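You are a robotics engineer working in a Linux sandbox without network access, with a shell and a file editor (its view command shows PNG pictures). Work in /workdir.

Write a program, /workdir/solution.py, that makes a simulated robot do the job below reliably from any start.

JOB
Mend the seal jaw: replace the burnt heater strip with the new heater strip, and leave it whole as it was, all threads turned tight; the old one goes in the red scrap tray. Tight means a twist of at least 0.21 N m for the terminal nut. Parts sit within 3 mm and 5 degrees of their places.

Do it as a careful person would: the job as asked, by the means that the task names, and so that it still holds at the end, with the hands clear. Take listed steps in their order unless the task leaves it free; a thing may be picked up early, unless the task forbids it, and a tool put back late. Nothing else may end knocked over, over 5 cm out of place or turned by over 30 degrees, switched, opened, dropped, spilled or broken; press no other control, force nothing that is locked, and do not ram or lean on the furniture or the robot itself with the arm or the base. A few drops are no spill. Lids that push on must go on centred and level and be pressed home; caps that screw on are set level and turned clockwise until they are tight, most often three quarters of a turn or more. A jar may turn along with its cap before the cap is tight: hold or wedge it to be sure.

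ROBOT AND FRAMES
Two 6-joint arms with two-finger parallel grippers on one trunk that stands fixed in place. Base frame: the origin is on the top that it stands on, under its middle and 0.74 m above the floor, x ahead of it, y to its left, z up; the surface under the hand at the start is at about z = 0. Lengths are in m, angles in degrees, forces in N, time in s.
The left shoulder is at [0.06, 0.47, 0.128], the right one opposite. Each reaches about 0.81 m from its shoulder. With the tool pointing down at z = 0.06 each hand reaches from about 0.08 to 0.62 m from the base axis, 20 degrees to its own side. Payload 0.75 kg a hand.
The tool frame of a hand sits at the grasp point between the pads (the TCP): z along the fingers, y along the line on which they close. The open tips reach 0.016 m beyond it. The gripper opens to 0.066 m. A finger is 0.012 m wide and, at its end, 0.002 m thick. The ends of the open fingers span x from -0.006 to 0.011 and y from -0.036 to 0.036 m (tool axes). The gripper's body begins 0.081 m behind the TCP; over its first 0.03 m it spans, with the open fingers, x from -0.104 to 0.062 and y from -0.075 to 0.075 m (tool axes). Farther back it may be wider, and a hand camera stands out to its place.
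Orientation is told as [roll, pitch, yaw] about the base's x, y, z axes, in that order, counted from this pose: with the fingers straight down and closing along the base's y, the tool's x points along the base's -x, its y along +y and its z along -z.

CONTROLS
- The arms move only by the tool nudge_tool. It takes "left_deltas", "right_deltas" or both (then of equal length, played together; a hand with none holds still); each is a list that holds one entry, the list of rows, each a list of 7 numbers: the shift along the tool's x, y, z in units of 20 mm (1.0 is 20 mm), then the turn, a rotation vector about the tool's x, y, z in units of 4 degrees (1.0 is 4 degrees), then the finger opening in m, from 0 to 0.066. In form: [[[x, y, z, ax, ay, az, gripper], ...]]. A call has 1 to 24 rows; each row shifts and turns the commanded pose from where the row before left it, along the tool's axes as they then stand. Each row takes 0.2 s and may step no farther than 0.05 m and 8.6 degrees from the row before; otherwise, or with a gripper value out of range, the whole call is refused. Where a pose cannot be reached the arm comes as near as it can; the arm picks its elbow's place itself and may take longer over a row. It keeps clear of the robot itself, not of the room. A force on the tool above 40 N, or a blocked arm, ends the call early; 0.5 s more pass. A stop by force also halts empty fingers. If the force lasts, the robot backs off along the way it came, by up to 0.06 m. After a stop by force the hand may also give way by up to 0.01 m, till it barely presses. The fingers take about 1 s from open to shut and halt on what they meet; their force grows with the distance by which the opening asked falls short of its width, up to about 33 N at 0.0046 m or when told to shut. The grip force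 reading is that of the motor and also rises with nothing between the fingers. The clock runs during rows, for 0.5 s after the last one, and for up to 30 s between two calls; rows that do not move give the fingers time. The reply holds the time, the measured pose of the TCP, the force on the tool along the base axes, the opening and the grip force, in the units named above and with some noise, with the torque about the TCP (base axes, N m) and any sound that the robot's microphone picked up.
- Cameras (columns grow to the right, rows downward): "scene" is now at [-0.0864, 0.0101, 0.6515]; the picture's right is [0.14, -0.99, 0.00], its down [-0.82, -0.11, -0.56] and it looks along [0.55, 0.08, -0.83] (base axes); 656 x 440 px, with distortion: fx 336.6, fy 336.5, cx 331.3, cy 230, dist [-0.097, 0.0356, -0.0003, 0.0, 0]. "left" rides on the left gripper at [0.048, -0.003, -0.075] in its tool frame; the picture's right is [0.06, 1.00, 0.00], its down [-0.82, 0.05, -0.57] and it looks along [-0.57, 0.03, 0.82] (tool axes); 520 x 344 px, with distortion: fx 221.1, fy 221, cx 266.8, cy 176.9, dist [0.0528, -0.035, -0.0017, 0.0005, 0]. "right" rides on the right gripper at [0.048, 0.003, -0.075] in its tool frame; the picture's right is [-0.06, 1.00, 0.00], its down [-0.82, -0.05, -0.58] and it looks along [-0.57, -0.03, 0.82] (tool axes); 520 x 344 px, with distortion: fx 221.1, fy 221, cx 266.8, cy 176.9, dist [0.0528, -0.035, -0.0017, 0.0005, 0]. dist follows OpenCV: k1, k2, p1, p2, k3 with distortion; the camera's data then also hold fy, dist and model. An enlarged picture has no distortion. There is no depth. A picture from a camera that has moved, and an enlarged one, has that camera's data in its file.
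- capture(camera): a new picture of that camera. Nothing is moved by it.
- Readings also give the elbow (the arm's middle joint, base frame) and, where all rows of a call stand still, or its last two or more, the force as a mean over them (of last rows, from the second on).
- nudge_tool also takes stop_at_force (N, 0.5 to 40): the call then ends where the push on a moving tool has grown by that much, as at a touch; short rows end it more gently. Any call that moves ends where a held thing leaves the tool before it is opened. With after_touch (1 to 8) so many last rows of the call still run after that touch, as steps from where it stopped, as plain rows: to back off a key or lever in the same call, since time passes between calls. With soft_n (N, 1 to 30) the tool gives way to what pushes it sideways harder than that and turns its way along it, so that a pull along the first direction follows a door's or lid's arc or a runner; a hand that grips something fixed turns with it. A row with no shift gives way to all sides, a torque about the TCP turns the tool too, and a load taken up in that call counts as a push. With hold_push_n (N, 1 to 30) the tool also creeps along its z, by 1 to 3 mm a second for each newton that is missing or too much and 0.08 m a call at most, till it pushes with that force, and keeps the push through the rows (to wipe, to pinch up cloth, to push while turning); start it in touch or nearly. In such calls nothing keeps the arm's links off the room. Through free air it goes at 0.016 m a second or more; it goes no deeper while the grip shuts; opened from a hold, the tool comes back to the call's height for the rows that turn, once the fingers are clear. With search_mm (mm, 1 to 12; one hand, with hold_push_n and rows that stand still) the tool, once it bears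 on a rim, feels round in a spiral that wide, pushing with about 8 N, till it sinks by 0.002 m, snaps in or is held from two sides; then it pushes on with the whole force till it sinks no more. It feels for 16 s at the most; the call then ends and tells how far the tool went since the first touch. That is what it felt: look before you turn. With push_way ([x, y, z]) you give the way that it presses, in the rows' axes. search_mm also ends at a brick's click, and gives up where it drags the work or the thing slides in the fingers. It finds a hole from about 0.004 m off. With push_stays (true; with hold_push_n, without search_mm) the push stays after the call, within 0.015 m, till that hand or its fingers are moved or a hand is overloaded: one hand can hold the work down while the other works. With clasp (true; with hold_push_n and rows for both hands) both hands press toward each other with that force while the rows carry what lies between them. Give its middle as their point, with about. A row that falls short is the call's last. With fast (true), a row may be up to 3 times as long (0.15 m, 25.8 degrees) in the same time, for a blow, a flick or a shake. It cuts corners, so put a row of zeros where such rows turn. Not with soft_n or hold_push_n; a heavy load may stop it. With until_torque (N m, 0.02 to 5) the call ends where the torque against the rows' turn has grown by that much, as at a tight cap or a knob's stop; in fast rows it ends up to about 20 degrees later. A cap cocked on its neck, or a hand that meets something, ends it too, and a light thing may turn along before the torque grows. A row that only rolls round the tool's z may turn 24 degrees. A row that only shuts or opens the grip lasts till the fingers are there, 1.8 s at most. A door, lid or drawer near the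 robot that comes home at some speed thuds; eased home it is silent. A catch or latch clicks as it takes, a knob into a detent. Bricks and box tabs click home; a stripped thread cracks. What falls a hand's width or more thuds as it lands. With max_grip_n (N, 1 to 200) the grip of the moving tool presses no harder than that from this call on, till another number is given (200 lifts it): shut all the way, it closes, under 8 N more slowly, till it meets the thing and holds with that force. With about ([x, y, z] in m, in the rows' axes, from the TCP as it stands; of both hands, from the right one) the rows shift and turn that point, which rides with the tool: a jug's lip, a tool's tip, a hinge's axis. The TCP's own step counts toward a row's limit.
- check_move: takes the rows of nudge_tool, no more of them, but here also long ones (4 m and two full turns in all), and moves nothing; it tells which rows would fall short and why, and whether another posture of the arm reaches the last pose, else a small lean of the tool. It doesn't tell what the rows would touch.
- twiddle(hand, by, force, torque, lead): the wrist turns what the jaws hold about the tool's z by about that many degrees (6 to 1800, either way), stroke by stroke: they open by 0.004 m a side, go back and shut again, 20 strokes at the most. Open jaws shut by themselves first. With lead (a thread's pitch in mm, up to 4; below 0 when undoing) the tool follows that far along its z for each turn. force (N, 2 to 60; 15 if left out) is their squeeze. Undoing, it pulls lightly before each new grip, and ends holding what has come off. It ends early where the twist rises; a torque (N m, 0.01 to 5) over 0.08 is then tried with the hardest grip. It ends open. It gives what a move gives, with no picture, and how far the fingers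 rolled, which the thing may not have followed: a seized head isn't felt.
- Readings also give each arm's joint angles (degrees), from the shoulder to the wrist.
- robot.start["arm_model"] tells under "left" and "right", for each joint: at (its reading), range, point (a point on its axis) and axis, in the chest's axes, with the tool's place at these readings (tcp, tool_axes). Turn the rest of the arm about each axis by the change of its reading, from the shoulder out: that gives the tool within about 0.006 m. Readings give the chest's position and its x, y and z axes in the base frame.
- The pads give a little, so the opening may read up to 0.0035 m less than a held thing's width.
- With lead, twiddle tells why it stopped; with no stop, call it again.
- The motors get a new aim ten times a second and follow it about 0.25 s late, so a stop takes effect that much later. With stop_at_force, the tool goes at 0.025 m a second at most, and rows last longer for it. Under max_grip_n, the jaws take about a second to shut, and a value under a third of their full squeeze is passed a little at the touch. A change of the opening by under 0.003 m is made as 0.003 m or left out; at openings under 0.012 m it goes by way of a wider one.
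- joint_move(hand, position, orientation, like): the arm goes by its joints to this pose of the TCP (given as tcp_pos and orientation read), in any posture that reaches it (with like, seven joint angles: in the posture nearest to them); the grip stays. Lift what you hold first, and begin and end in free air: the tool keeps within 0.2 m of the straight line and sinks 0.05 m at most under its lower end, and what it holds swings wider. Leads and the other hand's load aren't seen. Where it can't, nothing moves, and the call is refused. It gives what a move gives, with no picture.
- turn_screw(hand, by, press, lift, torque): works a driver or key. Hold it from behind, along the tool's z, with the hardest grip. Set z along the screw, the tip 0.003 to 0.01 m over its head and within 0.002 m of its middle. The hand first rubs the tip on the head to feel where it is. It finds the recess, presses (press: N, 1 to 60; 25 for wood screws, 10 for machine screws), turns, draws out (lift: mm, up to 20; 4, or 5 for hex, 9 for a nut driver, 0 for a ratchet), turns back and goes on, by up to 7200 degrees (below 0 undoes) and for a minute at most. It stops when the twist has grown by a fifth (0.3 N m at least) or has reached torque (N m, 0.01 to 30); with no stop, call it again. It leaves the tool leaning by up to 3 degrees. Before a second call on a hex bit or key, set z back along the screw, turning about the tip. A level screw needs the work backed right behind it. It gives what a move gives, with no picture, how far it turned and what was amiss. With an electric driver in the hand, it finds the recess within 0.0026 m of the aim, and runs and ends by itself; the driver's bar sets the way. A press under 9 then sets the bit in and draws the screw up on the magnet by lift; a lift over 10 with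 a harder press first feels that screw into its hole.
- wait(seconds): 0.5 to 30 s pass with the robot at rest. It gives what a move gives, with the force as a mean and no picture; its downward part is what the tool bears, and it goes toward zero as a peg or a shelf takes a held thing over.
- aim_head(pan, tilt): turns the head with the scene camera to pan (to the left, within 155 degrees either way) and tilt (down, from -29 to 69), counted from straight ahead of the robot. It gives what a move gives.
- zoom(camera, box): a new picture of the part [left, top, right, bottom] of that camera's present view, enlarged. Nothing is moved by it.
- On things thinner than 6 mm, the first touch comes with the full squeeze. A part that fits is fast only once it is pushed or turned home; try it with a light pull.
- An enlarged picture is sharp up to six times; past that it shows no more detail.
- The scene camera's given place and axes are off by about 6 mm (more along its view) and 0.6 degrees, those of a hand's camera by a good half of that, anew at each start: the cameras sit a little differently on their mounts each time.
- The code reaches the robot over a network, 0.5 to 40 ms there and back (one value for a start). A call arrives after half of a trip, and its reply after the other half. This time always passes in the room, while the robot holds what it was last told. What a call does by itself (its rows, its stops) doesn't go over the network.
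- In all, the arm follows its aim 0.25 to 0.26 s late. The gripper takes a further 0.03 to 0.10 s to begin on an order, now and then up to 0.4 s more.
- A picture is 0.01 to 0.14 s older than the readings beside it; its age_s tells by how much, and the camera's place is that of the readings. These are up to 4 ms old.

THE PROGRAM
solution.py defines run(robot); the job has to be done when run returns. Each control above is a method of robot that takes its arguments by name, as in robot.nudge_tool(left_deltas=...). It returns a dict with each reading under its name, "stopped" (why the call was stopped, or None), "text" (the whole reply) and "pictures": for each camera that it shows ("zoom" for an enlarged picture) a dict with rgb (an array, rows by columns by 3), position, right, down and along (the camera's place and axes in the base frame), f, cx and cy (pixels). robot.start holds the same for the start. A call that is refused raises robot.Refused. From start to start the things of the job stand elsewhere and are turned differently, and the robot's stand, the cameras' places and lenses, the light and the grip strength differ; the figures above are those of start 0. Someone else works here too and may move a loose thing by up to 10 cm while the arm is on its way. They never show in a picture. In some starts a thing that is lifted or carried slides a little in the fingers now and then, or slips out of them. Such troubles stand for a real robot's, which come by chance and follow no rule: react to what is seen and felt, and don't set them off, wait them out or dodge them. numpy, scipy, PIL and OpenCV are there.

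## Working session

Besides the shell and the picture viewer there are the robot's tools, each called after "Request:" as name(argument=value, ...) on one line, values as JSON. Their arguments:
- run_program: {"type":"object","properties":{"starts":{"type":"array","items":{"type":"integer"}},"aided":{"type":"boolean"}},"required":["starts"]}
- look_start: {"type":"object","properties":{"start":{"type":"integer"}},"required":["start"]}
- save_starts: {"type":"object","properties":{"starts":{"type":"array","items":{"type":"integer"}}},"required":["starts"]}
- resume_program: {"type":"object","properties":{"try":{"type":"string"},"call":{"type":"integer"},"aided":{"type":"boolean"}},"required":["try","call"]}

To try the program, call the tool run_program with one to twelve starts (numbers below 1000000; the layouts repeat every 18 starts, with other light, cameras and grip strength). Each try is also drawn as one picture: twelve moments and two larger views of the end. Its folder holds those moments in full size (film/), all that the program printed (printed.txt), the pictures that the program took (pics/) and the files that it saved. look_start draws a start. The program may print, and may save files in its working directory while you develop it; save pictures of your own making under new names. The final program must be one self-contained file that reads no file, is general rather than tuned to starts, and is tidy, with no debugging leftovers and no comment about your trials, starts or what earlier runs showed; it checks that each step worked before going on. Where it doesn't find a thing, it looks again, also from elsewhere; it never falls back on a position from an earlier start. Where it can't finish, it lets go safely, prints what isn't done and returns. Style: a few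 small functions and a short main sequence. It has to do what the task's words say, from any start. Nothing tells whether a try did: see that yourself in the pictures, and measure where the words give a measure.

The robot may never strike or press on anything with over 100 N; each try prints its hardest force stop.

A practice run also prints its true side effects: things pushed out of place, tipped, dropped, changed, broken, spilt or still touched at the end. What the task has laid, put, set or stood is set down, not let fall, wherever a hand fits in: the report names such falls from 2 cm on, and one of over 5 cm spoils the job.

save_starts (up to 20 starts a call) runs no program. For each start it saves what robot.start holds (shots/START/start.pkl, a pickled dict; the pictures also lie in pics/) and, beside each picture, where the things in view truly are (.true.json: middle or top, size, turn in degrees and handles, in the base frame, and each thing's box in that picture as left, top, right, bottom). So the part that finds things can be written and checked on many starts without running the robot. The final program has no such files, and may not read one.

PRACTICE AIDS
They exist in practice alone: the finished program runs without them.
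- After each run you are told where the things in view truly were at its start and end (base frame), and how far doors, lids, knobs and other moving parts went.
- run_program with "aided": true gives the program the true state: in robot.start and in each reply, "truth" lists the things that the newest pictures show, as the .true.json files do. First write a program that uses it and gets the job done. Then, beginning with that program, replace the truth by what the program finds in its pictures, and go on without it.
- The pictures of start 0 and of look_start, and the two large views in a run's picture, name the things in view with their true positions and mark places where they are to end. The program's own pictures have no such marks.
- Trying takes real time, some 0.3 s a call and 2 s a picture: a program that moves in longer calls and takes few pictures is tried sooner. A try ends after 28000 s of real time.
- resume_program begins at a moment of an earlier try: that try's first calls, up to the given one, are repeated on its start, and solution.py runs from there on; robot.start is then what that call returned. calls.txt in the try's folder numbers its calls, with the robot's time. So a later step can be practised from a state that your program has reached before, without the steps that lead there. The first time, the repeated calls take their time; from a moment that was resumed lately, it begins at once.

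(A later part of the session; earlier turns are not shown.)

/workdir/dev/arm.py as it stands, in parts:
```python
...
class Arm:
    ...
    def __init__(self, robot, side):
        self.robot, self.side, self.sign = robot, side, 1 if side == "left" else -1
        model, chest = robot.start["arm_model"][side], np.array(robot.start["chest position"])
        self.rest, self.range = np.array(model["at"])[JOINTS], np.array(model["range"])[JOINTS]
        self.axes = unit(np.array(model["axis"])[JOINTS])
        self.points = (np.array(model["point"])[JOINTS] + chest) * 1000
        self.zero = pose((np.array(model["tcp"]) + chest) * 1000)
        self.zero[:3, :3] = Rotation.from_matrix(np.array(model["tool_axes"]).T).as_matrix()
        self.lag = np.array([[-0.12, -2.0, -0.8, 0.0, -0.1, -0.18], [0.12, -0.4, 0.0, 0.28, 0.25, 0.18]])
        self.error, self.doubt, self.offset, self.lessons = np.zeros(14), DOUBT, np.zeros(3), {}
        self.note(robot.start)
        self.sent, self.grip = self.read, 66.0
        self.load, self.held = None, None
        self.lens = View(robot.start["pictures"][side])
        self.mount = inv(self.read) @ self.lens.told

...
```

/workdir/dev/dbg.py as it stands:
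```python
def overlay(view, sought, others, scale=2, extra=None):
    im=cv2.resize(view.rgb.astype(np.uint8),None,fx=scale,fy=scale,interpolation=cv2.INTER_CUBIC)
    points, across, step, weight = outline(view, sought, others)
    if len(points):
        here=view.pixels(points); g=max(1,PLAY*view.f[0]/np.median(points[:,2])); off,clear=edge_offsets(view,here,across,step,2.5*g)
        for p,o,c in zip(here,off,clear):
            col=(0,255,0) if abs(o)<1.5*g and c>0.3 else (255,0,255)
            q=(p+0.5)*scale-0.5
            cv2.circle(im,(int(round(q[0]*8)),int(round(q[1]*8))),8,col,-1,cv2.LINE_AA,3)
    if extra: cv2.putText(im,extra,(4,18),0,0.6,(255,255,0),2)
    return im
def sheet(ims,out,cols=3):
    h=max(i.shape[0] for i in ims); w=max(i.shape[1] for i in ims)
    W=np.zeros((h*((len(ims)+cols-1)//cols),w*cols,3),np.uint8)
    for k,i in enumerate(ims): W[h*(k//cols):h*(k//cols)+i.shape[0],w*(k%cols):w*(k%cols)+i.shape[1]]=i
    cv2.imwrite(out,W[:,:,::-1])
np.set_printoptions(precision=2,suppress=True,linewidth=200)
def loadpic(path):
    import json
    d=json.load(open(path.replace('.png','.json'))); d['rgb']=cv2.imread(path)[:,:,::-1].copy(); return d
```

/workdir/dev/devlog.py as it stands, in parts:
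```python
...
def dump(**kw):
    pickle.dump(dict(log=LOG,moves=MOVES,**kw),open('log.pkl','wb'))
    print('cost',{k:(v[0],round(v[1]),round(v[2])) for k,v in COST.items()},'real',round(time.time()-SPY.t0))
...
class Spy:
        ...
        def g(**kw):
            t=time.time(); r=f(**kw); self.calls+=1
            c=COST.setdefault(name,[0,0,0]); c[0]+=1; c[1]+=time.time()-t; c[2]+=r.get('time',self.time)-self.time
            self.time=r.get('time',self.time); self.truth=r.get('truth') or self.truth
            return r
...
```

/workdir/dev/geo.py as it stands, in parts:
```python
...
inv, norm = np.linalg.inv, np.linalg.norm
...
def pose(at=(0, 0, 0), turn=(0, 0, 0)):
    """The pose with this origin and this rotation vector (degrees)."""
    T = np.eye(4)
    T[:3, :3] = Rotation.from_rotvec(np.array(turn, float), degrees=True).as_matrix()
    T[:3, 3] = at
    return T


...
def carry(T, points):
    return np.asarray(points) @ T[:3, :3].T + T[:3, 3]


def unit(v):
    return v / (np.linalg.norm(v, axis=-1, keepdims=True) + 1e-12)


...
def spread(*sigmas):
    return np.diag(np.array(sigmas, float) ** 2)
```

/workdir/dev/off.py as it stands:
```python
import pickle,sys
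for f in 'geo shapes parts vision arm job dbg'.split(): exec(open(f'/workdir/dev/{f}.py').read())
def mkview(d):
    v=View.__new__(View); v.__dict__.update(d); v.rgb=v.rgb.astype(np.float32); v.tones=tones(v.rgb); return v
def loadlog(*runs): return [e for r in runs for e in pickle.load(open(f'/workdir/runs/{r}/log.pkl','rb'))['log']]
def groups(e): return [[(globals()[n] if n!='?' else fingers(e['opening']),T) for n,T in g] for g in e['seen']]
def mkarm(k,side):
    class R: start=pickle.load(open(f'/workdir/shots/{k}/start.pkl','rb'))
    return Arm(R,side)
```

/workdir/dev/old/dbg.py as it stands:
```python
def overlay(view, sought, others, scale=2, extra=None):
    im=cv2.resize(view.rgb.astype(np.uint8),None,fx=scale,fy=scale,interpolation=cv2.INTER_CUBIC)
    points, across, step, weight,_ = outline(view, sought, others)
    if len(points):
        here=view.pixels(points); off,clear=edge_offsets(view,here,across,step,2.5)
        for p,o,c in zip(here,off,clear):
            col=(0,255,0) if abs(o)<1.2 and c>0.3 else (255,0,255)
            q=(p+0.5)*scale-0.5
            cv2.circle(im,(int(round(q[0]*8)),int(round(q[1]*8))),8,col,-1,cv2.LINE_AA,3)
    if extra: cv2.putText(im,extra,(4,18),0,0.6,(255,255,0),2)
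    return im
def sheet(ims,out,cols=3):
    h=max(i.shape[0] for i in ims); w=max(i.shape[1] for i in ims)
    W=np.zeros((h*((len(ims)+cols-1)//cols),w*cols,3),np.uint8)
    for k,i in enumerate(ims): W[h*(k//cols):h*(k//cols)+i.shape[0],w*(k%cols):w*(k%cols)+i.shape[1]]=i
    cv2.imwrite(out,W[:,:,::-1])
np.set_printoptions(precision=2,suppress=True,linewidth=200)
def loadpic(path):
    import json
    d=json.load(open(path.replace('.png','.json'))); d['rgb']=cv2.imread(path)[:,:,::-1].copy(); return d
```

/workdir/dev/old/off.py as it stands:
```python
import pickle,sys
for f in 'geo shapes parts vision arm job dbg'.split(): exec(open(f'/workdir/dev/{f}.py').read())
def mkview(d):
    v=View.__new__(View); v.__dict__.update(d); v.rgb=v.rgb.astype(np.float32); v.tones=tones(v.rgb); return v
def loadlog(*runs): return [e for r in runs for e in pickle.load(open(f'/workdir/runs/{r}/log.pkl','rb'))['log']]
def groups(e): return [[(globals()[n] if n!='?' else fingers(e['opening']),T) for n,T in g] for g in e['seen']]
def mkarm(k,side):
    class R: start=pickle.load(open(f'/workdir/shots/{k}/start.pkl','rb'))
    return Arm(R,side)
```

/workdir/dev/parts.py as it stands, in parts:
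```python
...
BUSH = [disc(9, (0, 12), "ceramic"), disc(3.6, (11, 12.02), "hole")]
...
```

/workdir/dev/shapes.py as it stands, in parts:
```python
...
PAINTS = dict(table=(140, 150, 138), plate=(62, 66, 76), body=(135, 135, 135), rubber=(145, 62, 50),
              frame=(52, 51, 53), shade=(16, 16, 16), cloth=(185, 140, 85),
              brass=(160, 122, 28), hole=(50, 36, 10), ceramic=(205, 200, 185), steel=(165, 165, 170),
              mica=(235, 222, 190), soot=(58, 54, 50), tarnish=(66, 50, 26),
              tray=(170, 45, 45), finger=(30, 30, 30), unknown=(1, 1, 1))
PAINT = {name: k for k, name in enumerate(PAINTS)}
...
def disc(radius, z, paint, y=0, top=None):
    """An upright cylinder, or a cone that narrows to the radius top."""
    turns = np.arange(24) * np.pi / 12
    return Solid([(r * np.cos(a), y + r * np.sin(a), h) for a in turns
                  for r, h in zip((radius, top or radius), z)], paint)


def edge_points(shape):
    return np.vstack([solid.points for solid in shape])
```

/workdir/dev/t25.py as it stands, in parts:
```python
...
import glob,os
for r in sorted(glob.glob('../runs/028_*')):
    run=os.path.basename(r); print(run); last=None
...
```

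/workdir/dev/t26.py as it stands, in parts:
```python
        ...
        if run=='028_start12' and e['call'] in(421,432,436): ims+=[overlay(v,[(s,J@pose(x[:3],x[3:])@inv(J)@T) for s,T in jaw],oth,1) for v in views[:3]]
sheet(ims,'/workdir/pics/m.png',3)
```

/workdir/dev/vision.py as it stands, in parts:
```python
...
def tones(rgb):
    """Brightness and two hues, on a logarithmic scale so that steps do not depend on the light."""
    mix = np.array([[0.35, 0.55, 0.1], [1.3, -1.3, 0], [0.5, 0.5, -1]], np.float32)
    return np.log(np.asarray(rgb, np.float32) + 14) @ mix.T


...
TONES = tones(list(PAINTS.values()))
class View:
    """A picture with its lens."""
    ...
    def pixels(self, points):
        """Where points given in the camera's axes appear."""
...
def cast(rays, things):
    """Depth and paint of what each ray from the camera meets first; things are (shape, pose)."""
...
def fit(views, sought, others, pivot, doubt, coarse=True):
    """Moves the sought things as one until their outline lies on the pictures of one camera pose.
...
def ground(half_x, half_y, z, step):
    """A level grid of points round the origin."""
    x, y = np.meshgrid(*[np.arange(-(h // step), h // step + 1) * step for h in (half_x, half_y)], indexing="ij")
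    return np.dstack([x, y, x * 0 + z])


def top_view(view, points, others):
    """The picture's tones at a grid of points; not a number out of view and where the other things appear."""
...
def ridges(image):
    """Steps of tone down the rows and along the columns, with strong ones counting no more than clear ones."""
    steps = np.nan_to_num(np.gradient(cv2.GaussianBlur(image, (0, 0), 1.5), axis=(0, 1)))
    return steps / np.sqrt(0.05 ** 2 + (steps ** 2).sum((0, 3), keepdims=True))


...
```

```bash
cd /workdir; grep -H "^SLIP" runs/0[2-9]*/notes.txt | cut -c6-230; grep -H "is not where it was" runs/02[58]*/notes.txt runs/030*/notes.txt | cut -c6-100; ls runs/030_start23/film; python3 -c "
import cv2;print(cv2.imread('runs/030_start23/film/'+sorted(__import__('os').listdir('runs/030_start23/film'))[5]).shape)"; sed -n '/^fetch frame/,/^== /p' runs/030_start27/notes.txt | cut -c1-150 | grep -v "^  \[" | head -40
```

```text
025_start15/notes.txt:SLIP left nut from [302.96  50.76  71.93] at [303.8   48.94  89.69] now [('terminal nut', [0.3, 0.05, 0.079], 91.0, 0), ('terminal nut', [0.3, -0.15, 0.073], -90.0, 0)]
025_start16/notes.txt:SLIP burnt strip from [ 250.09 -100.73   36.  ] at [ 249.99 -101.78   96.5 ] now [('new heater strip', [0.301, -0.313, 0.005], -173.0, 0), ('burnt heater strip', [0.244, -0.101, 0.062], -86.0, 13)]
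027_start16/notes.txt:SLIP burnt strip from [ 250.09 -100.73   36.  ] at [250.23 -99.6   65.09] now [('new heater strip', [0.301, -0.313, 0.005], -173.0, 0), ('burnt heater strip', [0.249, -0.099, 0.041], -90.0, 0)]
028_start3/notes.txt:SLIP left nut from [205.14   0.73  72.39] at [203.79   0.13  84.1 ] now [('terminal nut', [0.2, 0.0, 0.079], 59.0, 0), ('terminal nut', [0.2, -0.2, 0.073], -90.0, 0)]
030_start23/notes.txt:SLIP new strip from [ 207.67 -284.98    0.  ] at [ 207.66 -282.93   43.52] now [('new heater strip', [0.208, -0.281, 0.005], -167.0, 0), ('burnt heater strip', [0.36, 0.332, 0.009], -89.0, 0)]
030_start27/notes.txt:SLIP frame from [ 292.31 -100.39   81.81] at [ 329.77 -303.15   89.62] now [('clamp frame', [0.394, -0.262, 0.013], -102.0, 176)]
025_start12/notes.txt:TROUBLE 267 the cover is not where it was
025_start12/notes.txt:TROUBLE 283 the cover is not where it was
025_start12/notes.txt:TROUBLE 298 the cover is not where it was
025_start12/notes.txt:TROUBLE 313 the cover is not where it was
025_start12/notes.txt:TROUBLE 328 the cover is not where it was
025_start15/notes.txt:TROUBLE 335 the frame is not where it was
025_start16/notes.txt:TROUBLE 233 the burnt strip is not where it was
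025_start16/notes.txt:TROUBLE 248 the burnt strip is not where it was
025_start16/notes.txt:TROUBLE 263 the burnt strip is not where it was
025_start16/notes.txt:TROUBLE 278 the burnt strip is not where it was
025_start3/notes.txt:TROUBLE 309 the new strip is not where it was
025_start3/notes.txt:TROUBLE 324 the new strip is not where it was
028_start12/notes.txt:TROUBLE 602 the right bush is not where it was
028_start16/notes.txt:TROUBLE 283 the new strip is not where it was
030_start23/notes.txt:TROUBLE 446 the right bush is not where it was
030_start28/notes.txt:TROUBLE 339 the cover is not where it was
00_0s.png
01_39s.png
02_73s.png
03_124s.png
04_199s.png
05_279s.png
06_410s.png
07_536s.png
08_560s.png
09_664s.png
10_778s.png
11_908s.png
(400, 640, 3)
fetch frame right [ 0. -0. 90.]
shut frame 43.1 [ 0.43  0.   16.89] [ 0.09 -0.41  0.08]
   draw [52.58 52.95] 0.0 0 [ 0.01  0.84 -1.25 -0.19  0.14  0.05]
   draw [61.21 60.6 ] 0.3 0.0 [ 0.34  0.46 -0.25  0.12  0.05  0.19]
   draw [68.65 68.75] -0.0 0.0 [ 0.59  0.75 -0.79  0.13 -0.02  0.03]
   draw [75.35 74.69] -0.1 0.0 [-0.77  0.09 -2.02 -0.17  0.28  0.18]
   draw [81.98 81.64] -0.1 0.0 [-0.55  1.47 -1.83 -0.09  0.01 -0.08]
lift [-0.44 -1.21 -0.09  0.1  -0.21 -0.05] 43.1
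!! 192 ['time: 309.0', "right joints allow a turn about the tool's z of: [210.0, -130.0]", 'stopped in row 8 (right hand): the held thing left the too
SLIP frame from [ 292.31 -100.39   81.81] at [ 329.77 -303.15   89.62] now [('clamp frame', [0.394, -0.262, 0.013], -102.0, 176)]
TROUBLE 197 the frame is not in the fingers
spot frame (array([ 395.82, -266.99,   -0.14]), np.float64(-14.954713759657976))
spot left nut None
spot left nut None
spot left nut None
== 226 t=327.8 take_off frame [('clamp frame', [0.394, -0.262, 0.013], -102.0, 176)]
fetch frame right [ 0. -0. 90.]
shut frame 43.1 [ 0.5   0.   17.07] [-0.8  -0.58  0.22]
lift [0.84 0.04 0.86 0.04 0.03 0.15] 43.1
held [ 0.07  0.08 17.18] [-2.03 -1.95 90.08]
above [-0.34 -0.46 -0.08 -0.14 -0.2   0.01]
   feel [-0.66  0.46 -0.95  0.04 -0.02  0.03]
   hung [75.43 60.21]
   draw [83.21 82.33] -0.0 0 [ 0.02  0.59 -0.75 -0.13 -0.08 -0.07]
lift [-0.14 -0.1  -0.73 -0.01 -0.01  0.06] 43.1
held [ 0.45  0.09 17.33] [ 1.35  1.81 90.35]
above [-0.04  0.05  0.33 -0.15  0.06 -0.01]
   feel [ 0.47  0.35 -1.98 -0.17  0.14 -0.07]
   feel [-0.29 -0.1  -0.49  0.21 -0.2  -0.03]
seated [ 0.  0.  0.  0.  0. -0.]
== 471 t=539.2 put_on frame [('clamp frame', [0.299, -0.101, 0.05], -90.0, 180)]
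```

```bash
cd /workdir/dev; cat > t27.py <<'E'
exec(open('off.py').read())
import glob,os,json,re
# dataset: full scene picture + a thing that was confirmed in it
D=[]
for r in sorted(glob.glob('../runs/028_*')+glob.glob('../runs/030_*')):
    log=[e for e in loadlog(os.path.basename(r)) if e['tag']=='scene']
    head=pickle.load(open(sorted(glob.glob(r+'/state*.pkl'),key=os.path.getmtime)[-1],'rb'))['head']
    heads=[pickle.load(open(f,'rb'))['head'] for f in glob.glob(r+'/state*.pkl')]; head=max(heads,key=lambda h:abs(h[2,3]))
    pics=sorted(glob.glob(r+'/pics/*_scene.png'))[1:]
    zooms=[(f,json.load(open(f.replace('.png','.json')))) for f in sorted(glob.glob(r+'/pics/*_zoom.png'))]
    seen=set()
    for e in log:
        if e['share']<0.75 or len(e['seen'][0])>1: continue
        v=e['views'][0]
        z=[f for f,j in zooms if abs(j['f']-v['f'][0])<0.01 and abs(j['cx']-v['centre'][0])<0.01 and abs(j['cy']-v['centre'][1])<0.01 and norm(np.array(j['position'])*1000-v['told'][:3,3])<0.2]
        for zz in z[:1]:
            p=[f for f in pics if os.path.basename(f)<os.path.basename(zz)][-1]
            D.append(dict(pic=p,head=head,name=e['seen'][0][0][0],T=e['M']@e['seen'][0][0][1],others=e['seen'][1],share=e['share']))
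import collections; print(collections.Counter(d['name'] for d in D))
pickle.dump(D,open('scanset.pkl','wb'))
E
python3 t27.py; cat > t28.py <<'E'
exec(open('off.py').read())
import collections,time
D=pickle.load(open('scanset.pkl','rb'))
def scan2(view, sought, others, middle, reach, yaws, power):
    size = abs(np.vstack([carry(T, edge_points(shape)) for shape, T in sought])).max(0) * (1, 1, 0.7) + (10, 10, 0)
    wide = reach + norm(size[:2])
    top, found = top_view(view, carry(middle, ground(wide, wide, size[2], 2)), others), []
    for yaw in yaws:
        turned, patch = middle @ pose(turn=(0, 0, yaw)), ground(*size, 2)
        paints = cast(unit(carry(turned, patch).reshape(-1, 3)), [(shape, turned @ T) for shape, T in sought])[1]
        model = ridges(TONES[paints].reshape(patch.shape))
        spin = cv2.getRotationMatrix2D((len(top) // 2,) * 2, -yaw, 1)
        image = ridges(cv2.warpAffine(top, spin, top.shape[:2], borderValue=(np.nan,) * 3))
        score = sum(cv2.matchTemplate(a, b, cv2.TM_CCORR) for a, b in zip(image, model)) / (model ** 2).sum()
        busy = cv2.matchTemplate((image ** 2).sum((0, 3)), np.ones(patch.shape[:2], np.float32), cv2.TM_CCORR) / (model ** 2).sum()
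        score = score / (np.maximum(busy,0) + 0.3) ** power
        for _ in range(8):
            k = np.array(np.unravel_index(score.argmax(), score.shape))
            found.append((score.max(), turned @ pose((*(2 * k + 1 - score.shape), 0))))
            cv2.circle(score, (int(k[1]), int(k[0])), 12, 0, -1)
    found = sorted(found, key=lambda pair: -pair[0])[:40]
    return [(s,T) for k, (s,T) in enumerate(found) if all(norm(T[:3, 3] - U[:3, 3]) > 20 for _,U in found[:k])]
R=collections.defaultdict(list); n=collections.Counter()
for d in D:
    n[d['name']]+=1
    rnd=d['name'] in('BUSH','NUT')
    if not rnd and n[d['name']]>6: continue
    view=View(loadpic(d['pic'])); view.told=view.told@d['head']
    others=[(globals()[k],T) for k,T in d['others']]
    for power in (0,0.5,1):
        f=scan2(view,[(globals()[d['name']],pose())],others,inv(view.told)@pose((280,0,0)),480,(0,) if rnd else range(-90,90,5),power)
        ok=[k for k,(s,T) in enumerate(f) if norm(T[:3,3]-d['T'][:3,3])<16]
        R[d['name'],power].append(f"{ok[0]}:{f[ok[0]][0]/[s for k,(s,T) in enumerate(f) if k not in ok][0]:.1f}" if ok else '-')
for k in sorted(R): print(k,*R[k])
E
time python3 t28.py
```

```text
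Counter({'TRAY': 42, 'STRIP': 23, 'NUT': 23, 'BUSH': 21, 'BURNT': 10, 'FRAME': 8, 'COVER': 7})
('BURNT', 0) - - - - - -
('BURNT', 0.5) - - - - - -
('BURNT', 1) - - - - - -
('BUSH', 0) 1:0.8 1:0.8 5:0.7 3:0.8 - 1:0.9 6:0.7 2:0.8 4:0.5 3:0.8 3:0.8 - 0:1.1 - - - - - - - -
('BUSH', 0.5) 0:1.0 0:1.1 3:0.9 2:0.9 - 0:1.1 2:0.9 2:1.0 3:0.7 2:0.9 5:0.8 - 1:1.0 - - - - - - - -
('BUSH', 1) 1:0.9 0:1.1 3:0.9 2:0.9 - 0:1.1 2:0.9 2:0.9 3:0.9 3:0.9 - - 2:0.9 - - - - - - - -
('COVER', 0) 0:1.4 0:1.4 0:1.4 0:1.4 0:1.4 0:1.4
('COVER', 0.5) 0:1.3 0:1.4 0:1.3 0:1.3 0:1.3 0:1.3
('COVER', 1) 0:1.3 0:1.3 0:1.1 0:1.3 0:1.3 0:1.3
('FRAME', 0) 0:1.3 0:1.2 0:1.4 0:1.1 0:1.3 0:1.3
('FRAME', 0.5) 0:1.3 0:1.2 0:1.3 0:1.1 0:1.3 0:1.3
('FRAME', 1) 0:1.2 0:1.2 0:1.3 0:1.1 0:1.2 0:1.2
('NUT', 0) 0:1.6 0:1.6 0:1.5 0:1.5 0:1.3 0:1.4 0:1.4 0:1.4 0:1.4 0:1.4 0:1.1 0:1.1 0:1.1 0:1.5 0:1.3 0:1.4 0:1.4 0:1.4 0:1.4 0:1.4 0:1.4 0:1.4 0:1.4
('NUT', 0.5) 0:1.6 0:1.5 0:1.5 0:1.4 0:1.2 0:1.3 0:1.3 0:1.4 0:1.4 0:1.4 0:1.1 0:1.1 0:1.1 0:1.4 0:1.2 0:1.2 0:1.3 0:1.2 0:1.3 0:1.2 0:1.3 0:1.2 0:1.3
('NUT', 1) 0:1.6 0:1.5 0:1.2 0:1.2 0:1.1 0:1.2 0:1.1 0:1.3 0:1.3 0:1.3 0:1.1 0:1.1 0:1.1 0:1.3 0:1.1 0:1.0 0:1.1 0:1.0 0:1.1 0:1.0 0:1.1 0:1.0 0:1.1
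('STRIP', 0) 0:1.6 0:2.2 0:1.9 0:1.9 0:1.8 0:1.4
('STRIP', 0.5) 0:1.6 0:2.0 0:1.8 0:1.7 0:1.7 0:1.6
('STRIP', 1) 0:1.3 0:1.7 0:1.6 0:1.6 0:1.5 0:1.5
('TRAY', 0) 0:1.7 0:1.8 0:1.8 0:1.9 0:1.9 0:1.9
('TRAY', 0.5) 0:1.6 0:1.7 0:1.7 0:1.8 0:1.7 0:1.8
('TRAY', 1) 0:1.4 0:1.4 0:1.4 0:1.4 3:0.9 3:1.0
real	6m30.374s
user	6m30.063s
sys	0m12.196s
```

```bash
cd /workdir/dev; cat > t29.py <<'E'
exec(open('off.py').read())
D=pickle.load(open('scanset.pkl','rb')); ims=[]
for d in D:
    if d['name']!='BUSH': continue
    view=View(loadpic(d['pic'])); c=view.pixels(carry(d['T'],[(0,0,8)]))[0].round().astype(int)
    im=cv2.resize(view.rgb[c[1]-14:c[1]+14,c[0]-14:c[0]+14].astype(np.uint8),None,fx=7,fy=7,interpolation=cv2.INTER_NEAREST)
    cv2.putText(im,d['pic'][12:19],(2,14),0,0.5,(255,255,0),1); ims.append(im)
sheet(ims,'/workdir/pics/m.png',7)
E
python3 t29.py
```

```text
(no output)
```

View /workdir/pics/m.png

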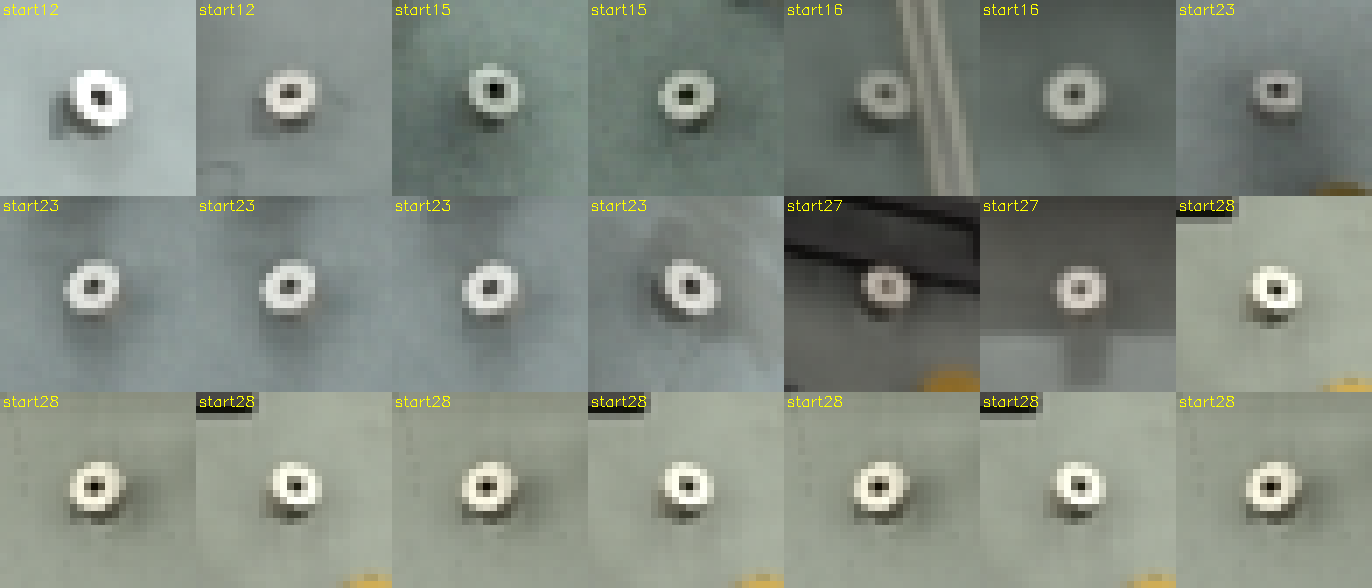

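```bash
cd /workdir/dev; cat > t30.py <<'E'
exec(open('off.py').read())
import collections,time,itertools
D=pickle.load(open('scanset.pkl','rb'))
def ridges2(image,sig):
    steps = np.nan_to_num(np.gradient(cv2.GaussianBlur(image, (0, 0), sig), axis=(0, 1)))
    return steps / np.sqrt(0.05 ** 2 + (steps ** 2).sum((0, 3), keepdims=True))
def scan2(view, sought, others, middle, reach, yaws, opts):
    size = abs(np.vstack([carry(T, edge_points(shape)) for shape, T in sought])).max(0) * (1, 1, 0.7) + (10, 10, 0)
    wide = reach + norm(size[:2])
    top = top_view(view, carry(middle, ground(wide, wide, size[2], 2)), others); out={}
    for shade,sig,power,win in opts:
      found=[]
      for yaw in yaws:
        turned, patch = middle @ pose(turn=(0, 0, yaw)), ground(*size, 2)
        rays=unit(carry(turned, patch).reshape(-1, 3))
        depth,paints = cast(rays, [(shape, turned @ T) for shape, T in sought])
        z=carry(inv(turned),rays*depth[:,None])[:,2]
        t=TONES[paints].copy(); t[(paints!=0)&(z<size[2]/0.7-1),0]-=shade
        model = ridges2(t.reshape(patch.shape),sig)
        spin = cv2.getRotationMatrix2D((len(top) // 2,) * 2, -yaw, 1)
        image = ridges2(cv2.warpAffine(top, spin, top.shape[:2], borderValue=(np.nan,) * 3),sig)
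        score = sum(cv2.matchTemplate(a, b, cv2.TM_CCORR) for a, b in zip(image, model)) / (model ** 2).sum()
        busy = cv2.matchTemplate(cv2.blur((image ** 2).sum((0, 3)),(win,win)), np.ones(patch.shape[:2], np.float32), cv2.TM_CCORR) / (model ** 2).sum()
        score = score / (np.maximum(busy,0) + 0.3) ** power
        for _ in range(12):
            k = np.array(np.unravel_index(score.argmax(), score.shape))
            found.append((score.max(), turned @ pose((*(2 * k + 1 - score.shape), 0))))
            cv2.circle(score, (int(k[1]), int(k[0])), 12, 0, -1)
      found = sorted(found, key=lambda pair: -pair[0])[:40]
      out[shade,sig,power,win]=[(s,T) for k, (s,T) in enumerate(found) if all(norm(T[:3, 3] - U[:3, 3]) > 20 for _,U in found[:k])]
    return out
R=collections.defaultdict(list)
opts=[(sh,sig,p,w) for sh in (0,0.55) for sig in (0.8,1.5) for p,w in ((0,1),(0.5,1),(0.5,31))]
for d in D:
    if d['name'] not in('BUSH','NUT'): continue
    view=View(loadpic(d['pic'])); view.told=view.told@d['head']
    others=[(globals()[k],T) for k,T in d['others']]
    for o,f in scan2(view,[(globals()[d['name']],pose())],others,inv(view.told)@pose((280,0,0)),480,(0,),opts).items():
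        ok=[k for k,(s,T) in enumerate(f) if norm(T[:3,3]-d['T'][:3,3])<12]
        R[d['name'],o].append((ok[0],f[ok[0]][0]/[s for k,(s,T) in enumerate(f) if k not in ok][0]) if ok else (99,0))
for k in sorted(R): a=np.array(R[k]); print(k,*a[:,0].astype(int),'ratio min/med',a[:,1].min().round(2),np.median(a[:,1]).round(2))
E
time python3 t30.py
```

```text
('BUSH', (0, 0.8, 0, 1)) 0 0 1 1 99 0 0 0 2 0 0 99 0 1 1 1 1 1 1 1 1 ratio min/med 0.0 0.9
('BUSH', (0, 0.8, 0.5, 1)) 0 0 2 1 99 0 0 0 1 0 2 99 0 1 3 1 3 1 3 1 3 ratio min/med 0.0 0.95
('BUSH', (0, 0.8, 0.5, 31)) 0 0 0 0 99 0 0 0 1 0 0 99 0 0 1 0 1 0 1 0 1 ratio min/med 0.0 1.1
('BUSH', (0, 1.5, 0, 1)) 1 1 5 3 99 1 6 2 4 3 3 99 0 99 11 99 11 99 11 99 11 ratio min/med 0.0 0.64
('BUSH', (0, 1.5, 0.5, 1)) 0 0 3 2 99 0 2 2 3 2 5 99 1 99 10 99 10 99 10 99 10 ratio min/med 0.0 0.76
('BUSH', (0, 1.5, 0.5, 31)) 0 0 2 0 99 0 2 0 2 1 2 99 1 3 3 3 3 3 3 3 3 ratio min/med 0.0 0.84
('BUSH', (0.55, 0.8, 0, 1)) 0 0 0 0 99 0 0 0 0 0 0 99 0 0 0 0 0 0 0 0 0 ratio min/med 0.0 1.64
('BUSH', (0.55, 0.8, 0.5, 1)) 0 0 0 0 2 0 0 0 0 0 0 99 0 0 0 0 0 0 0 0 0 ratio min/med 0.0 2.03
('BUSH', (0.55, 0.8, 0.5, 31)) 0 0 0 0 1 0 0 0 0 0 0 99 0 0 0 0 0 0 0 0 0 ratio min/med 0.0 2.24
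('BUSH', (0.55, 1.5, 0, 1)) 0 0 0 0 99 0 0 0 0 0 0 99 1 0 0 0 0 0 0 0 0 ratio min/med 0.0 1.12
('BUSH', (0.55, 1.5, 0.5, 1)) 0 0 0 0 99 0 0 0 0 0 0 99 0 0 0 0 0 0 0 0 0 ratio min/med 0.0 1.58
('BUSH', (0.55, 1.5, 0.5, 31)) 0 0 0 0 99 0 0 0 0 0 0 99 0 0 0 0 0 0 0 0 0 ratio min/med 0.0 1.68
('NUT', (0, 0.8, 0, 1)) 0 0 0 0 0 0 0 0 0 0 0 0 0 0 0 0 0 0 0 0 0 0 0 ratio min/med 1.12 1.4
('NUT', (0, 0.8, 0.5, 1)) 0 0 0 0 0 0 0 0 0 0 0 0 0 0 0 0 0 0 0 0 0 0 0 ratio min/med 1.12 1.26
('NUT', (0, 0.8, 0.5, 31)) 0 0 0 0 0 0 0 0 0 0 0 0 0 0 0 0 0 0 0 0 0 0 0 ratio min/med 1.13 1.31
('NUT', (0, 1.5, 0, 1)) 0 0 0 0 0 0 0 0 0 0 0 0 0 0 0 0 0 0 0 0 0 0 0 ratio min/med 1.09 1.43
('NUT', (0, 1.5, 0.5, 1)) 0 0 0 0 0 0 0 0 0 0 0 0 0 0 0 0 0 0 0 0 0 0 0 ratio min/med 1.09 1.32
('NUT', (0, 1.5, 0.5, 31)) 0 0 0 0 0 0 0 0 0 0 0 0 0 0 0 0 0 0 0 0 0 0 0 ratio min/med 1.08 1.4
('NUT', (0.55, 0.8, 0, 1)) 0 0 0 0 0 0 0 0 0 0 0 0 0 0 0 0 0 0 0 0 0 0 0 ratio min/med 1.11 1.21
('NUT', (0.55, 0.8, 0.5, 1)) 0 0 0 0 0 0 0 0 0 0 0 0 0 0 0 0 0 0 0 0 0 0 0 ratio min/med 1.11 1.2
('NUT', (0.55, 0.8, 0.5, 31)) 0 0 0 0 0 0 0 0 0 0 0 0 0 0 0 0 0 0 0 0 0 0 0 ratio min/med 1.14 1.25
('NUT', (0.55, 1.5, 0, 1)) 0 0 0 0 0 0 0 0 0 0 0 0 0 0 0 0 0 0 0 0 0 0 0 ratio min/med 1.1 1.26
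('NUT', (0.55, 1.5, 0.5, 1)) 0 0 0 0 0 0 0 0 0 0 0 0 0 0 0 0 0 0 0 0 0 0 0 ratio min/med 1.09 1.23
('NUT', (0.55, 1.5, 0.5, 31)) 0 0 0 0 0 0 0 0 0 0 0 0 0 0 0 0 0 0 0 0 0 0 0 ratio min/med 1.1 1.26
real	0m57.285s
user	0m56.068s
sys	0m2.353s
```

```bash
cd /workdir/dev; cat > t31.py <<'E'
exec(open('off.py').read())
import glob,os,collections
PAINTS['dim']=(118,114,104); PAINT['dim']=len(PAINT); TONES=tones(list(PAINTS.values()))
B2=[disc(9,(0,11.9),"dim"),disc(9,(11.8,12),"ceramic"),disc(3.6,(11,12.02),"hole")]
R=collections.defaultdict(list); last=None
for r in sorted(glob.glob('../runs/030_*'))[:9]:
    for e in loadlog(os.path.basename(r)):
        if [n for n,T in e['seen'][0]]!=['BUSH'] or e['call']==last: continue
        last=e['call']
        kind='scene' if e['tag']=='scene' else 'held' if e['opening']<19 else 'loose'
        if e['share']<0.6: kind+=' absent'
        views=[mkview(v) for v in e['views']]; g=groups(e); T=g[0][0][1]
        doubt=dict(scene=spread(5,5,3,.5,.5,.01),held=spread(0.2,1,1,.5,.2,.01),loose=spread(3,3,1.5,1.5,1.5,.01))[kind.split()[0]]
        a=fit(views,[(BUSH,T)],g[1],T,doubt); b=fit(views,[(B2,T)],g[1],T,doubt)
        R[kind].append(np.r_[a[1],b[1],b[0][:3]-a[0][:3]])
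for k,v in R.items(): v=np.array(v); print(k,len(v),'old',np.sort(v[:,0])[[0,1,len(v)//2,-1]] if len(v)>1 else v,'new',np.sort(v[:,1])[[0,1,len(v)//2,-1]] if len(v)>1 else v,'diff mean',v[:,2:].mean(0),'sd',v[:,2:].std(0))
E
time python3 t31.py; cat s6.py
```

```text
held 34 old [0.68 0.81 0.96 1.  ] new [0.53 0.79 0.94 1.  ] diff mean [ 0.01 -0.03  0.12] sd [0.05 0.18 0.14]
loose 50 old [0.96 0.97 0.99 1.  ] new [0.93 0.95 1.   1.  ] diff mean [ 0.02 -0.06  0.53] sd [0.08 0.31 0.2 ]
scene 15 old [0.86 0.91 0.99 0.99] new [1. 1. 1. 1.] diff mean [ 0.13  0.08 -0.25] sd [0.23 0.18 0.38]
loose absent 2 old [0.   0.17 0.17 0.17] new [0.   0.17 0.17 0.17] diff mean [0.65 1.33 0.2 ] sd [1.17 3.67 0.4 ]
scene absent 19 old [0.15 0.17 0.22 0.49] new [0.16 0.16 0.25 0.49] diff mean [-2.46  1.2  -0.93] sd [3.96 4.66 1.2 ]
exec(open('/workdir/dev/off.py').read())
import json,glob
def note(*a): pass
ims=[]
for k in [int(a) for a in sys.argv[1:]] or range(18):
    class R: start=pickle.load(open(f'/workdir/shots/{k}/start.pkl','rb'))
    v=View(R.start['pictures']['scene'])
    T={t['name']:t for t in json.load(open(glob.glob(f'/workdir/shots/{k}/pics/*scene.true.json')[0]))['things'] if 'centre' in t}
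    b=Bench(R); flat=lambda t: pose(np.array(t['centre'])*[1000,1000,0],(0,0,t['yaw']+90))
    b.jaw.place=flat(T['clamp frame'])
    for t in b.things: t.place=b.seat(t)
    b.tray.place=flat(T['red scrap tray']); b.new.place=flat(T['new heater strip'])
    map_clutter(b,v); txt=[]
    d=lambda w: w[0].side[0]+str(int(round(np.degrees(np.arccos(-w[1][2,2])))))
    try:
        seat=b.seat(b.new); w=choose_grip(b,b.new,b.new.place,seat)
        if not w:
            f,w=choose_grip(b,b.new,b.new.place),choose_grip(b,b.new,seat); b.new.place=free_spot(b,b.new,f,w); txt.append('over '+d(f))
        txt.append('new '+d(w))
        for i in (5,3,4,2,1,0):
            p=b.stack[i]; w=choose_grip(b,p,p.place); p.seated=False; p.place=free_spot(b,p,w); txt.append(p.name+' '+d(w))
        txt.append('burnt '+d(choose_grip(b,b.burnt,b.burnt.place,b.tray.place)))
    except Exception as e: txt.append(repr(e))
    print(k,*txt,sep='; ')
    P=carry(inv(v.told),TABLE); im=sample(v.rgb,v.pixels(P.reshape(-1,3)).reshape(*P.shape[:2],2)); im[b.clutter>0]*=(1,0.6,0.6)
    for t in b.stack+[b.new]: im[stamp(np.zeros_like(b.clutter),t.shape,t.place,TABLE[0,0])>0]=(0,0,255) if t is not b.new else (0,255,255)
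    im=cv2.resize(im[::-1,::-1].astype(np.uint8),None,fx=2,fy=2); cv2.putText(im,str(k),(4,20),0,0.8,(255,255,0),2); ims.append(im)
sheet(ims,'/workdir/pics/m.png',4)
real	1m9.114s
user	2m9.991s
sys	0m2.845s
```

```bash
cd /workdir; ls; cat build.sh; wc -l dev/*.py | tail -80
```

```text
build.sh
dev
montage.py
pics
runs
shots
solution.py
start0
#!/bin/bash
# usage: build.sh main.py  -> dev build with logging
cd /workdir/dev; cat geo.py shapes.py parts.py vision.py arm.py job.py dbg.py devlog.py "$@" > ../solution.py
   213 dev/arm.py
    20 dev/b1.py
     9 dev/b2.py
    13 dev/b3.py
    20 dev/b4.py
     8 dev/b5.py
    15 dev/b6.py
    10 dev/b7.py
    28 dev/b8.py
     7 dev/b9.py
    55 dev/ba.py
     7 dev/cheat.py
    20 dev/dbg.py
    56 dev/devlog.py
    25 dev/e10.py
    17 dev/e11.py
    14 dev/e12.py
    20 dev/e20.py
    25 dev/e21.py
    24 dev/e22.py
    22 dev/e23.py
    12 dev/e24.py
    16 dev/e3.py
    20 dev/e4.py
    30 dev/e5.py
    17 dev/e6.py
     9 dev/e7.py
    22 dev/e8.py
    30 dev/e9.py
    56 dev/geo.py
   668 dev/job.py
    11 dev/main.py
     9 dev/off.py
    25 dev/parts.py
    27 dev/parts_rib.py
    10 dev/s1.py
    14 dev/s2.py
    16 dev/s3.py
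    11 dev/s4.py
     9 dev/s5.py
    28 dev/s6.py
     7 dev/s7.py
     4 dev/s8.py
    44 dev/shapes.py
    19 dev/t20.py
    21 dev/t21.py
    41 dev/t22.py
    15 dev/t23.py
    11 dev/t24.py
    17 dev/t25.py
    19 dev/t26.py
    20 dev/t27.py
    34 dev/t28.py
     8 dev/t29.py
    41 dev/t30.py
    16 dev/t31.py
   219 dev/vision.py
  2204 total
```

```bash
cd /workdir/dev; cat geo.py shapes.py parts.py
```

```text
import cv2
import numpy as np
from scipy.spatial import ConvexHull
from scipy.spatial.transform import Rotation

inv, norm = np.linalg.inv, np.linalg.norm

# ---------------------------------------------------------------- poses (4 x 4, in mm)


def pose(at=(0, 0, 0), turn=(0, 0, 0)):
    """The pose with this origin and this rotation vector (degrees)."""
    T = np.eye(4)
    T[:3, :3] = Rotation.from_rotvec(np.array(turn, float), degrees=True).as_matrix()
    T[:3, 3] = at
    return T


def turn_of(T):
    return Rotation.from_matrix(T[:3, :3]).as_rotvec(degrees=True)


def yaw_of(T):
    return np.degrees(np.arctan2(-T[0, 1], T[1, 1]))


def carry(T, points):
    return np.asarray(points) @ T[:3, :3].T + T[:3, 3]


def unit(v):
    return v / (np.linalg.norm(v, axis=-1, keepdims=True) + 1e-12)


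def gap(A, B):
    """Shift and turn, in base axes, that take pose A to pose B."""
    return np.r_[B[:3, 3] - A[:3, 3], turn_of(B @ inv(A))]


def shifted(T, by):
    """Pose T shifted in base axes and, with six numbers, turned about its own origin."""
    return pose(T[:3, 3] + by[:3], by[3:] if len(by) > 3 else (0, 0, 0)) @ pose(-T[:3, 3]) @ T


def raised(T, by):
    return pose((0, 0, by)) @ T


def flat(T):
    return pose(T[:3, 3], (0, 0, yaw_of(T)))


def spread(*sigmas):
    return np.diag(np.array(sigmas, float) ** 2)


# ---------------------------------------------------------------- shapes of the things

PAINTS = dict(table=(140, 150, 138), plate=(62, 66, 76), body=(135, 135, 135), rubber=(145, 62, 50),
              frame=(52, 51, 53), shade=(16, 16, 16), cloth=(185, 140, 85),
              brass=(160, 122, 28), hole=(50, 36, 10), ceramic=(205, 200, 185), steel=(165, 165, 170),
              mica=(235, 222, 190), soot=(58, 54, 50), tarnish=(66, 50, 26),
              tray=(170, 45, 45), finger=(30, 30, 30), unknown=(1, 1, 1))
PAINT = {name: k for k, name in enumerate(PAINTS)}


class Solid:
    """A convex piece of one colour: its bounding planes and points along its edges."""

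    def __init__(self, corners, paint):
        corners = np.array(corners, float)
        self.paint = PAINT[paint]
        planes = ConvexHull(corners).equations
        self.planes = planes[np.unique(planes.round(4) + 0.0, axis=0, return_index=True)[1]]
        on = (abs(corners @ self.planes[:, :3].T + self.planes[:, 3]) < 1e-3).astype(int)
        points, ways = [], []
        for a, b in zip(*np.nonzero(np.triu(on @ on.T >= 2, 1))):
            n = int(np.ceil(norm(corners[b] - corners[a]) / 2))
            points += [corners[a] + (corners[b] - corners[a]) * (k + 0.5) / n for k in range(n)]
            ways += [(corners[b] - corners[a]) / n] * n
        self.points, self.ways = np.array(points), np.array(ways)


def box(x, y, z, paint):
    """A box; x and y are half sizes or (from, to)."""
    x, y = [(-v, v) if np.isscalar(v) else v for v in (x, y)]
    return Solid([(a, b, c) for a in x for b in y for c in z], paint)


def disc(radius, z, paint, y=0, top=None):
    """An upright cylinder, or a cone that narrows to the radius top."""
    turns = np.arange(24) * np.pi / 12
    return Solid([(r * np.cos(a), y + r * np.sin(a), h) for a in turns
                  for r, h in zip((radius, top or radius), z)], paint)


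def edge_points(shape):
    return np.vstack([solid.points for solid in shape])


def fingers(opening, paint="unknown"):
    tip = [(x, y, 16) for x in (-1, 9) for y in (0, 1.4)] + [(x, y, -30) for x in (-17.7, 18.5) for y in (4.7, 21)]
    root = [(x, y, z) for x, z in ((-20, -22), (22, -22), (-30, -60), (26, -60)) for y in (4, 60)]
    if paint == "unknown":
        tip = [(x + np.sign(x - 4), y + (1 if y in (1.4, 21) else -0.7), z + 1) for x, y, z in tip]
    return [Solid([(x, side * (opening / 2 + y), z) for x, y, z in corners], colour)
            for side in (-1, 1) for corners, colour in ((tip, paint), (root, "unknown"))]


def strip(middle, ends, underside):
    return [box(7, 86, (underside, 3.7), middle)] + [solid for y in (-100, 100) for solid in (
        box(11, (y - 14, y + 14), (0, 10), ends), disc(3.6, (9, 10.02), "hole", y))]


BASE = [box(35, 135, (0, 5.7), "plate"), box(11.9, 157, (0, 6), "plate"),
        box(23, 125, (5.7, 31.6), "body"), box(22, 124, (31.6, 36), "rubber")]
BASE += [solid for y in (-1, 1) for solid in (disc(4.7, (6, 9), "steel", 147 * y), disc(3, (36, 72.6), "steel", 100 * y))]
STRIP, BURNT = strip("mica", "brass", 3), strip("soot", "tarnish", 0)
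COVER = [box(17.93, 83.7, (0, 9.8), "cloth"), box(9.9, 83.6, (9.8, 20.7), "cloth")]
FRAME = [box(x, 85, (0, 8), "frame") for x in ((-22, -11), (11, 22))]
FRAME += [solid for y in (-1, 1) for solid in (box(22, (85 * y, 122 * y), (0, 8), "frame"), disc(3.8, (7, 8.02), "shade", 100 * y))]
BUSH = [disc(9, (0, 12), "ceramic"), disc(3.6, (11, 12.02), "hole")]
NUT = [disc(8.7, (0, 5), "brass"), disc(15, (5, 15), "brass"), disc(3.3, (14, 15.02), "hole")]
TRAY = [box(53, 138, (0, 4), "tray")] + [box(x, 138, (0, 30), "tray") for x in ((-53, -50), (50, 53))]
TRAY += [box(53, y, (0, 30), "tray") for y in ((-138, -135), (135, 138))]
```

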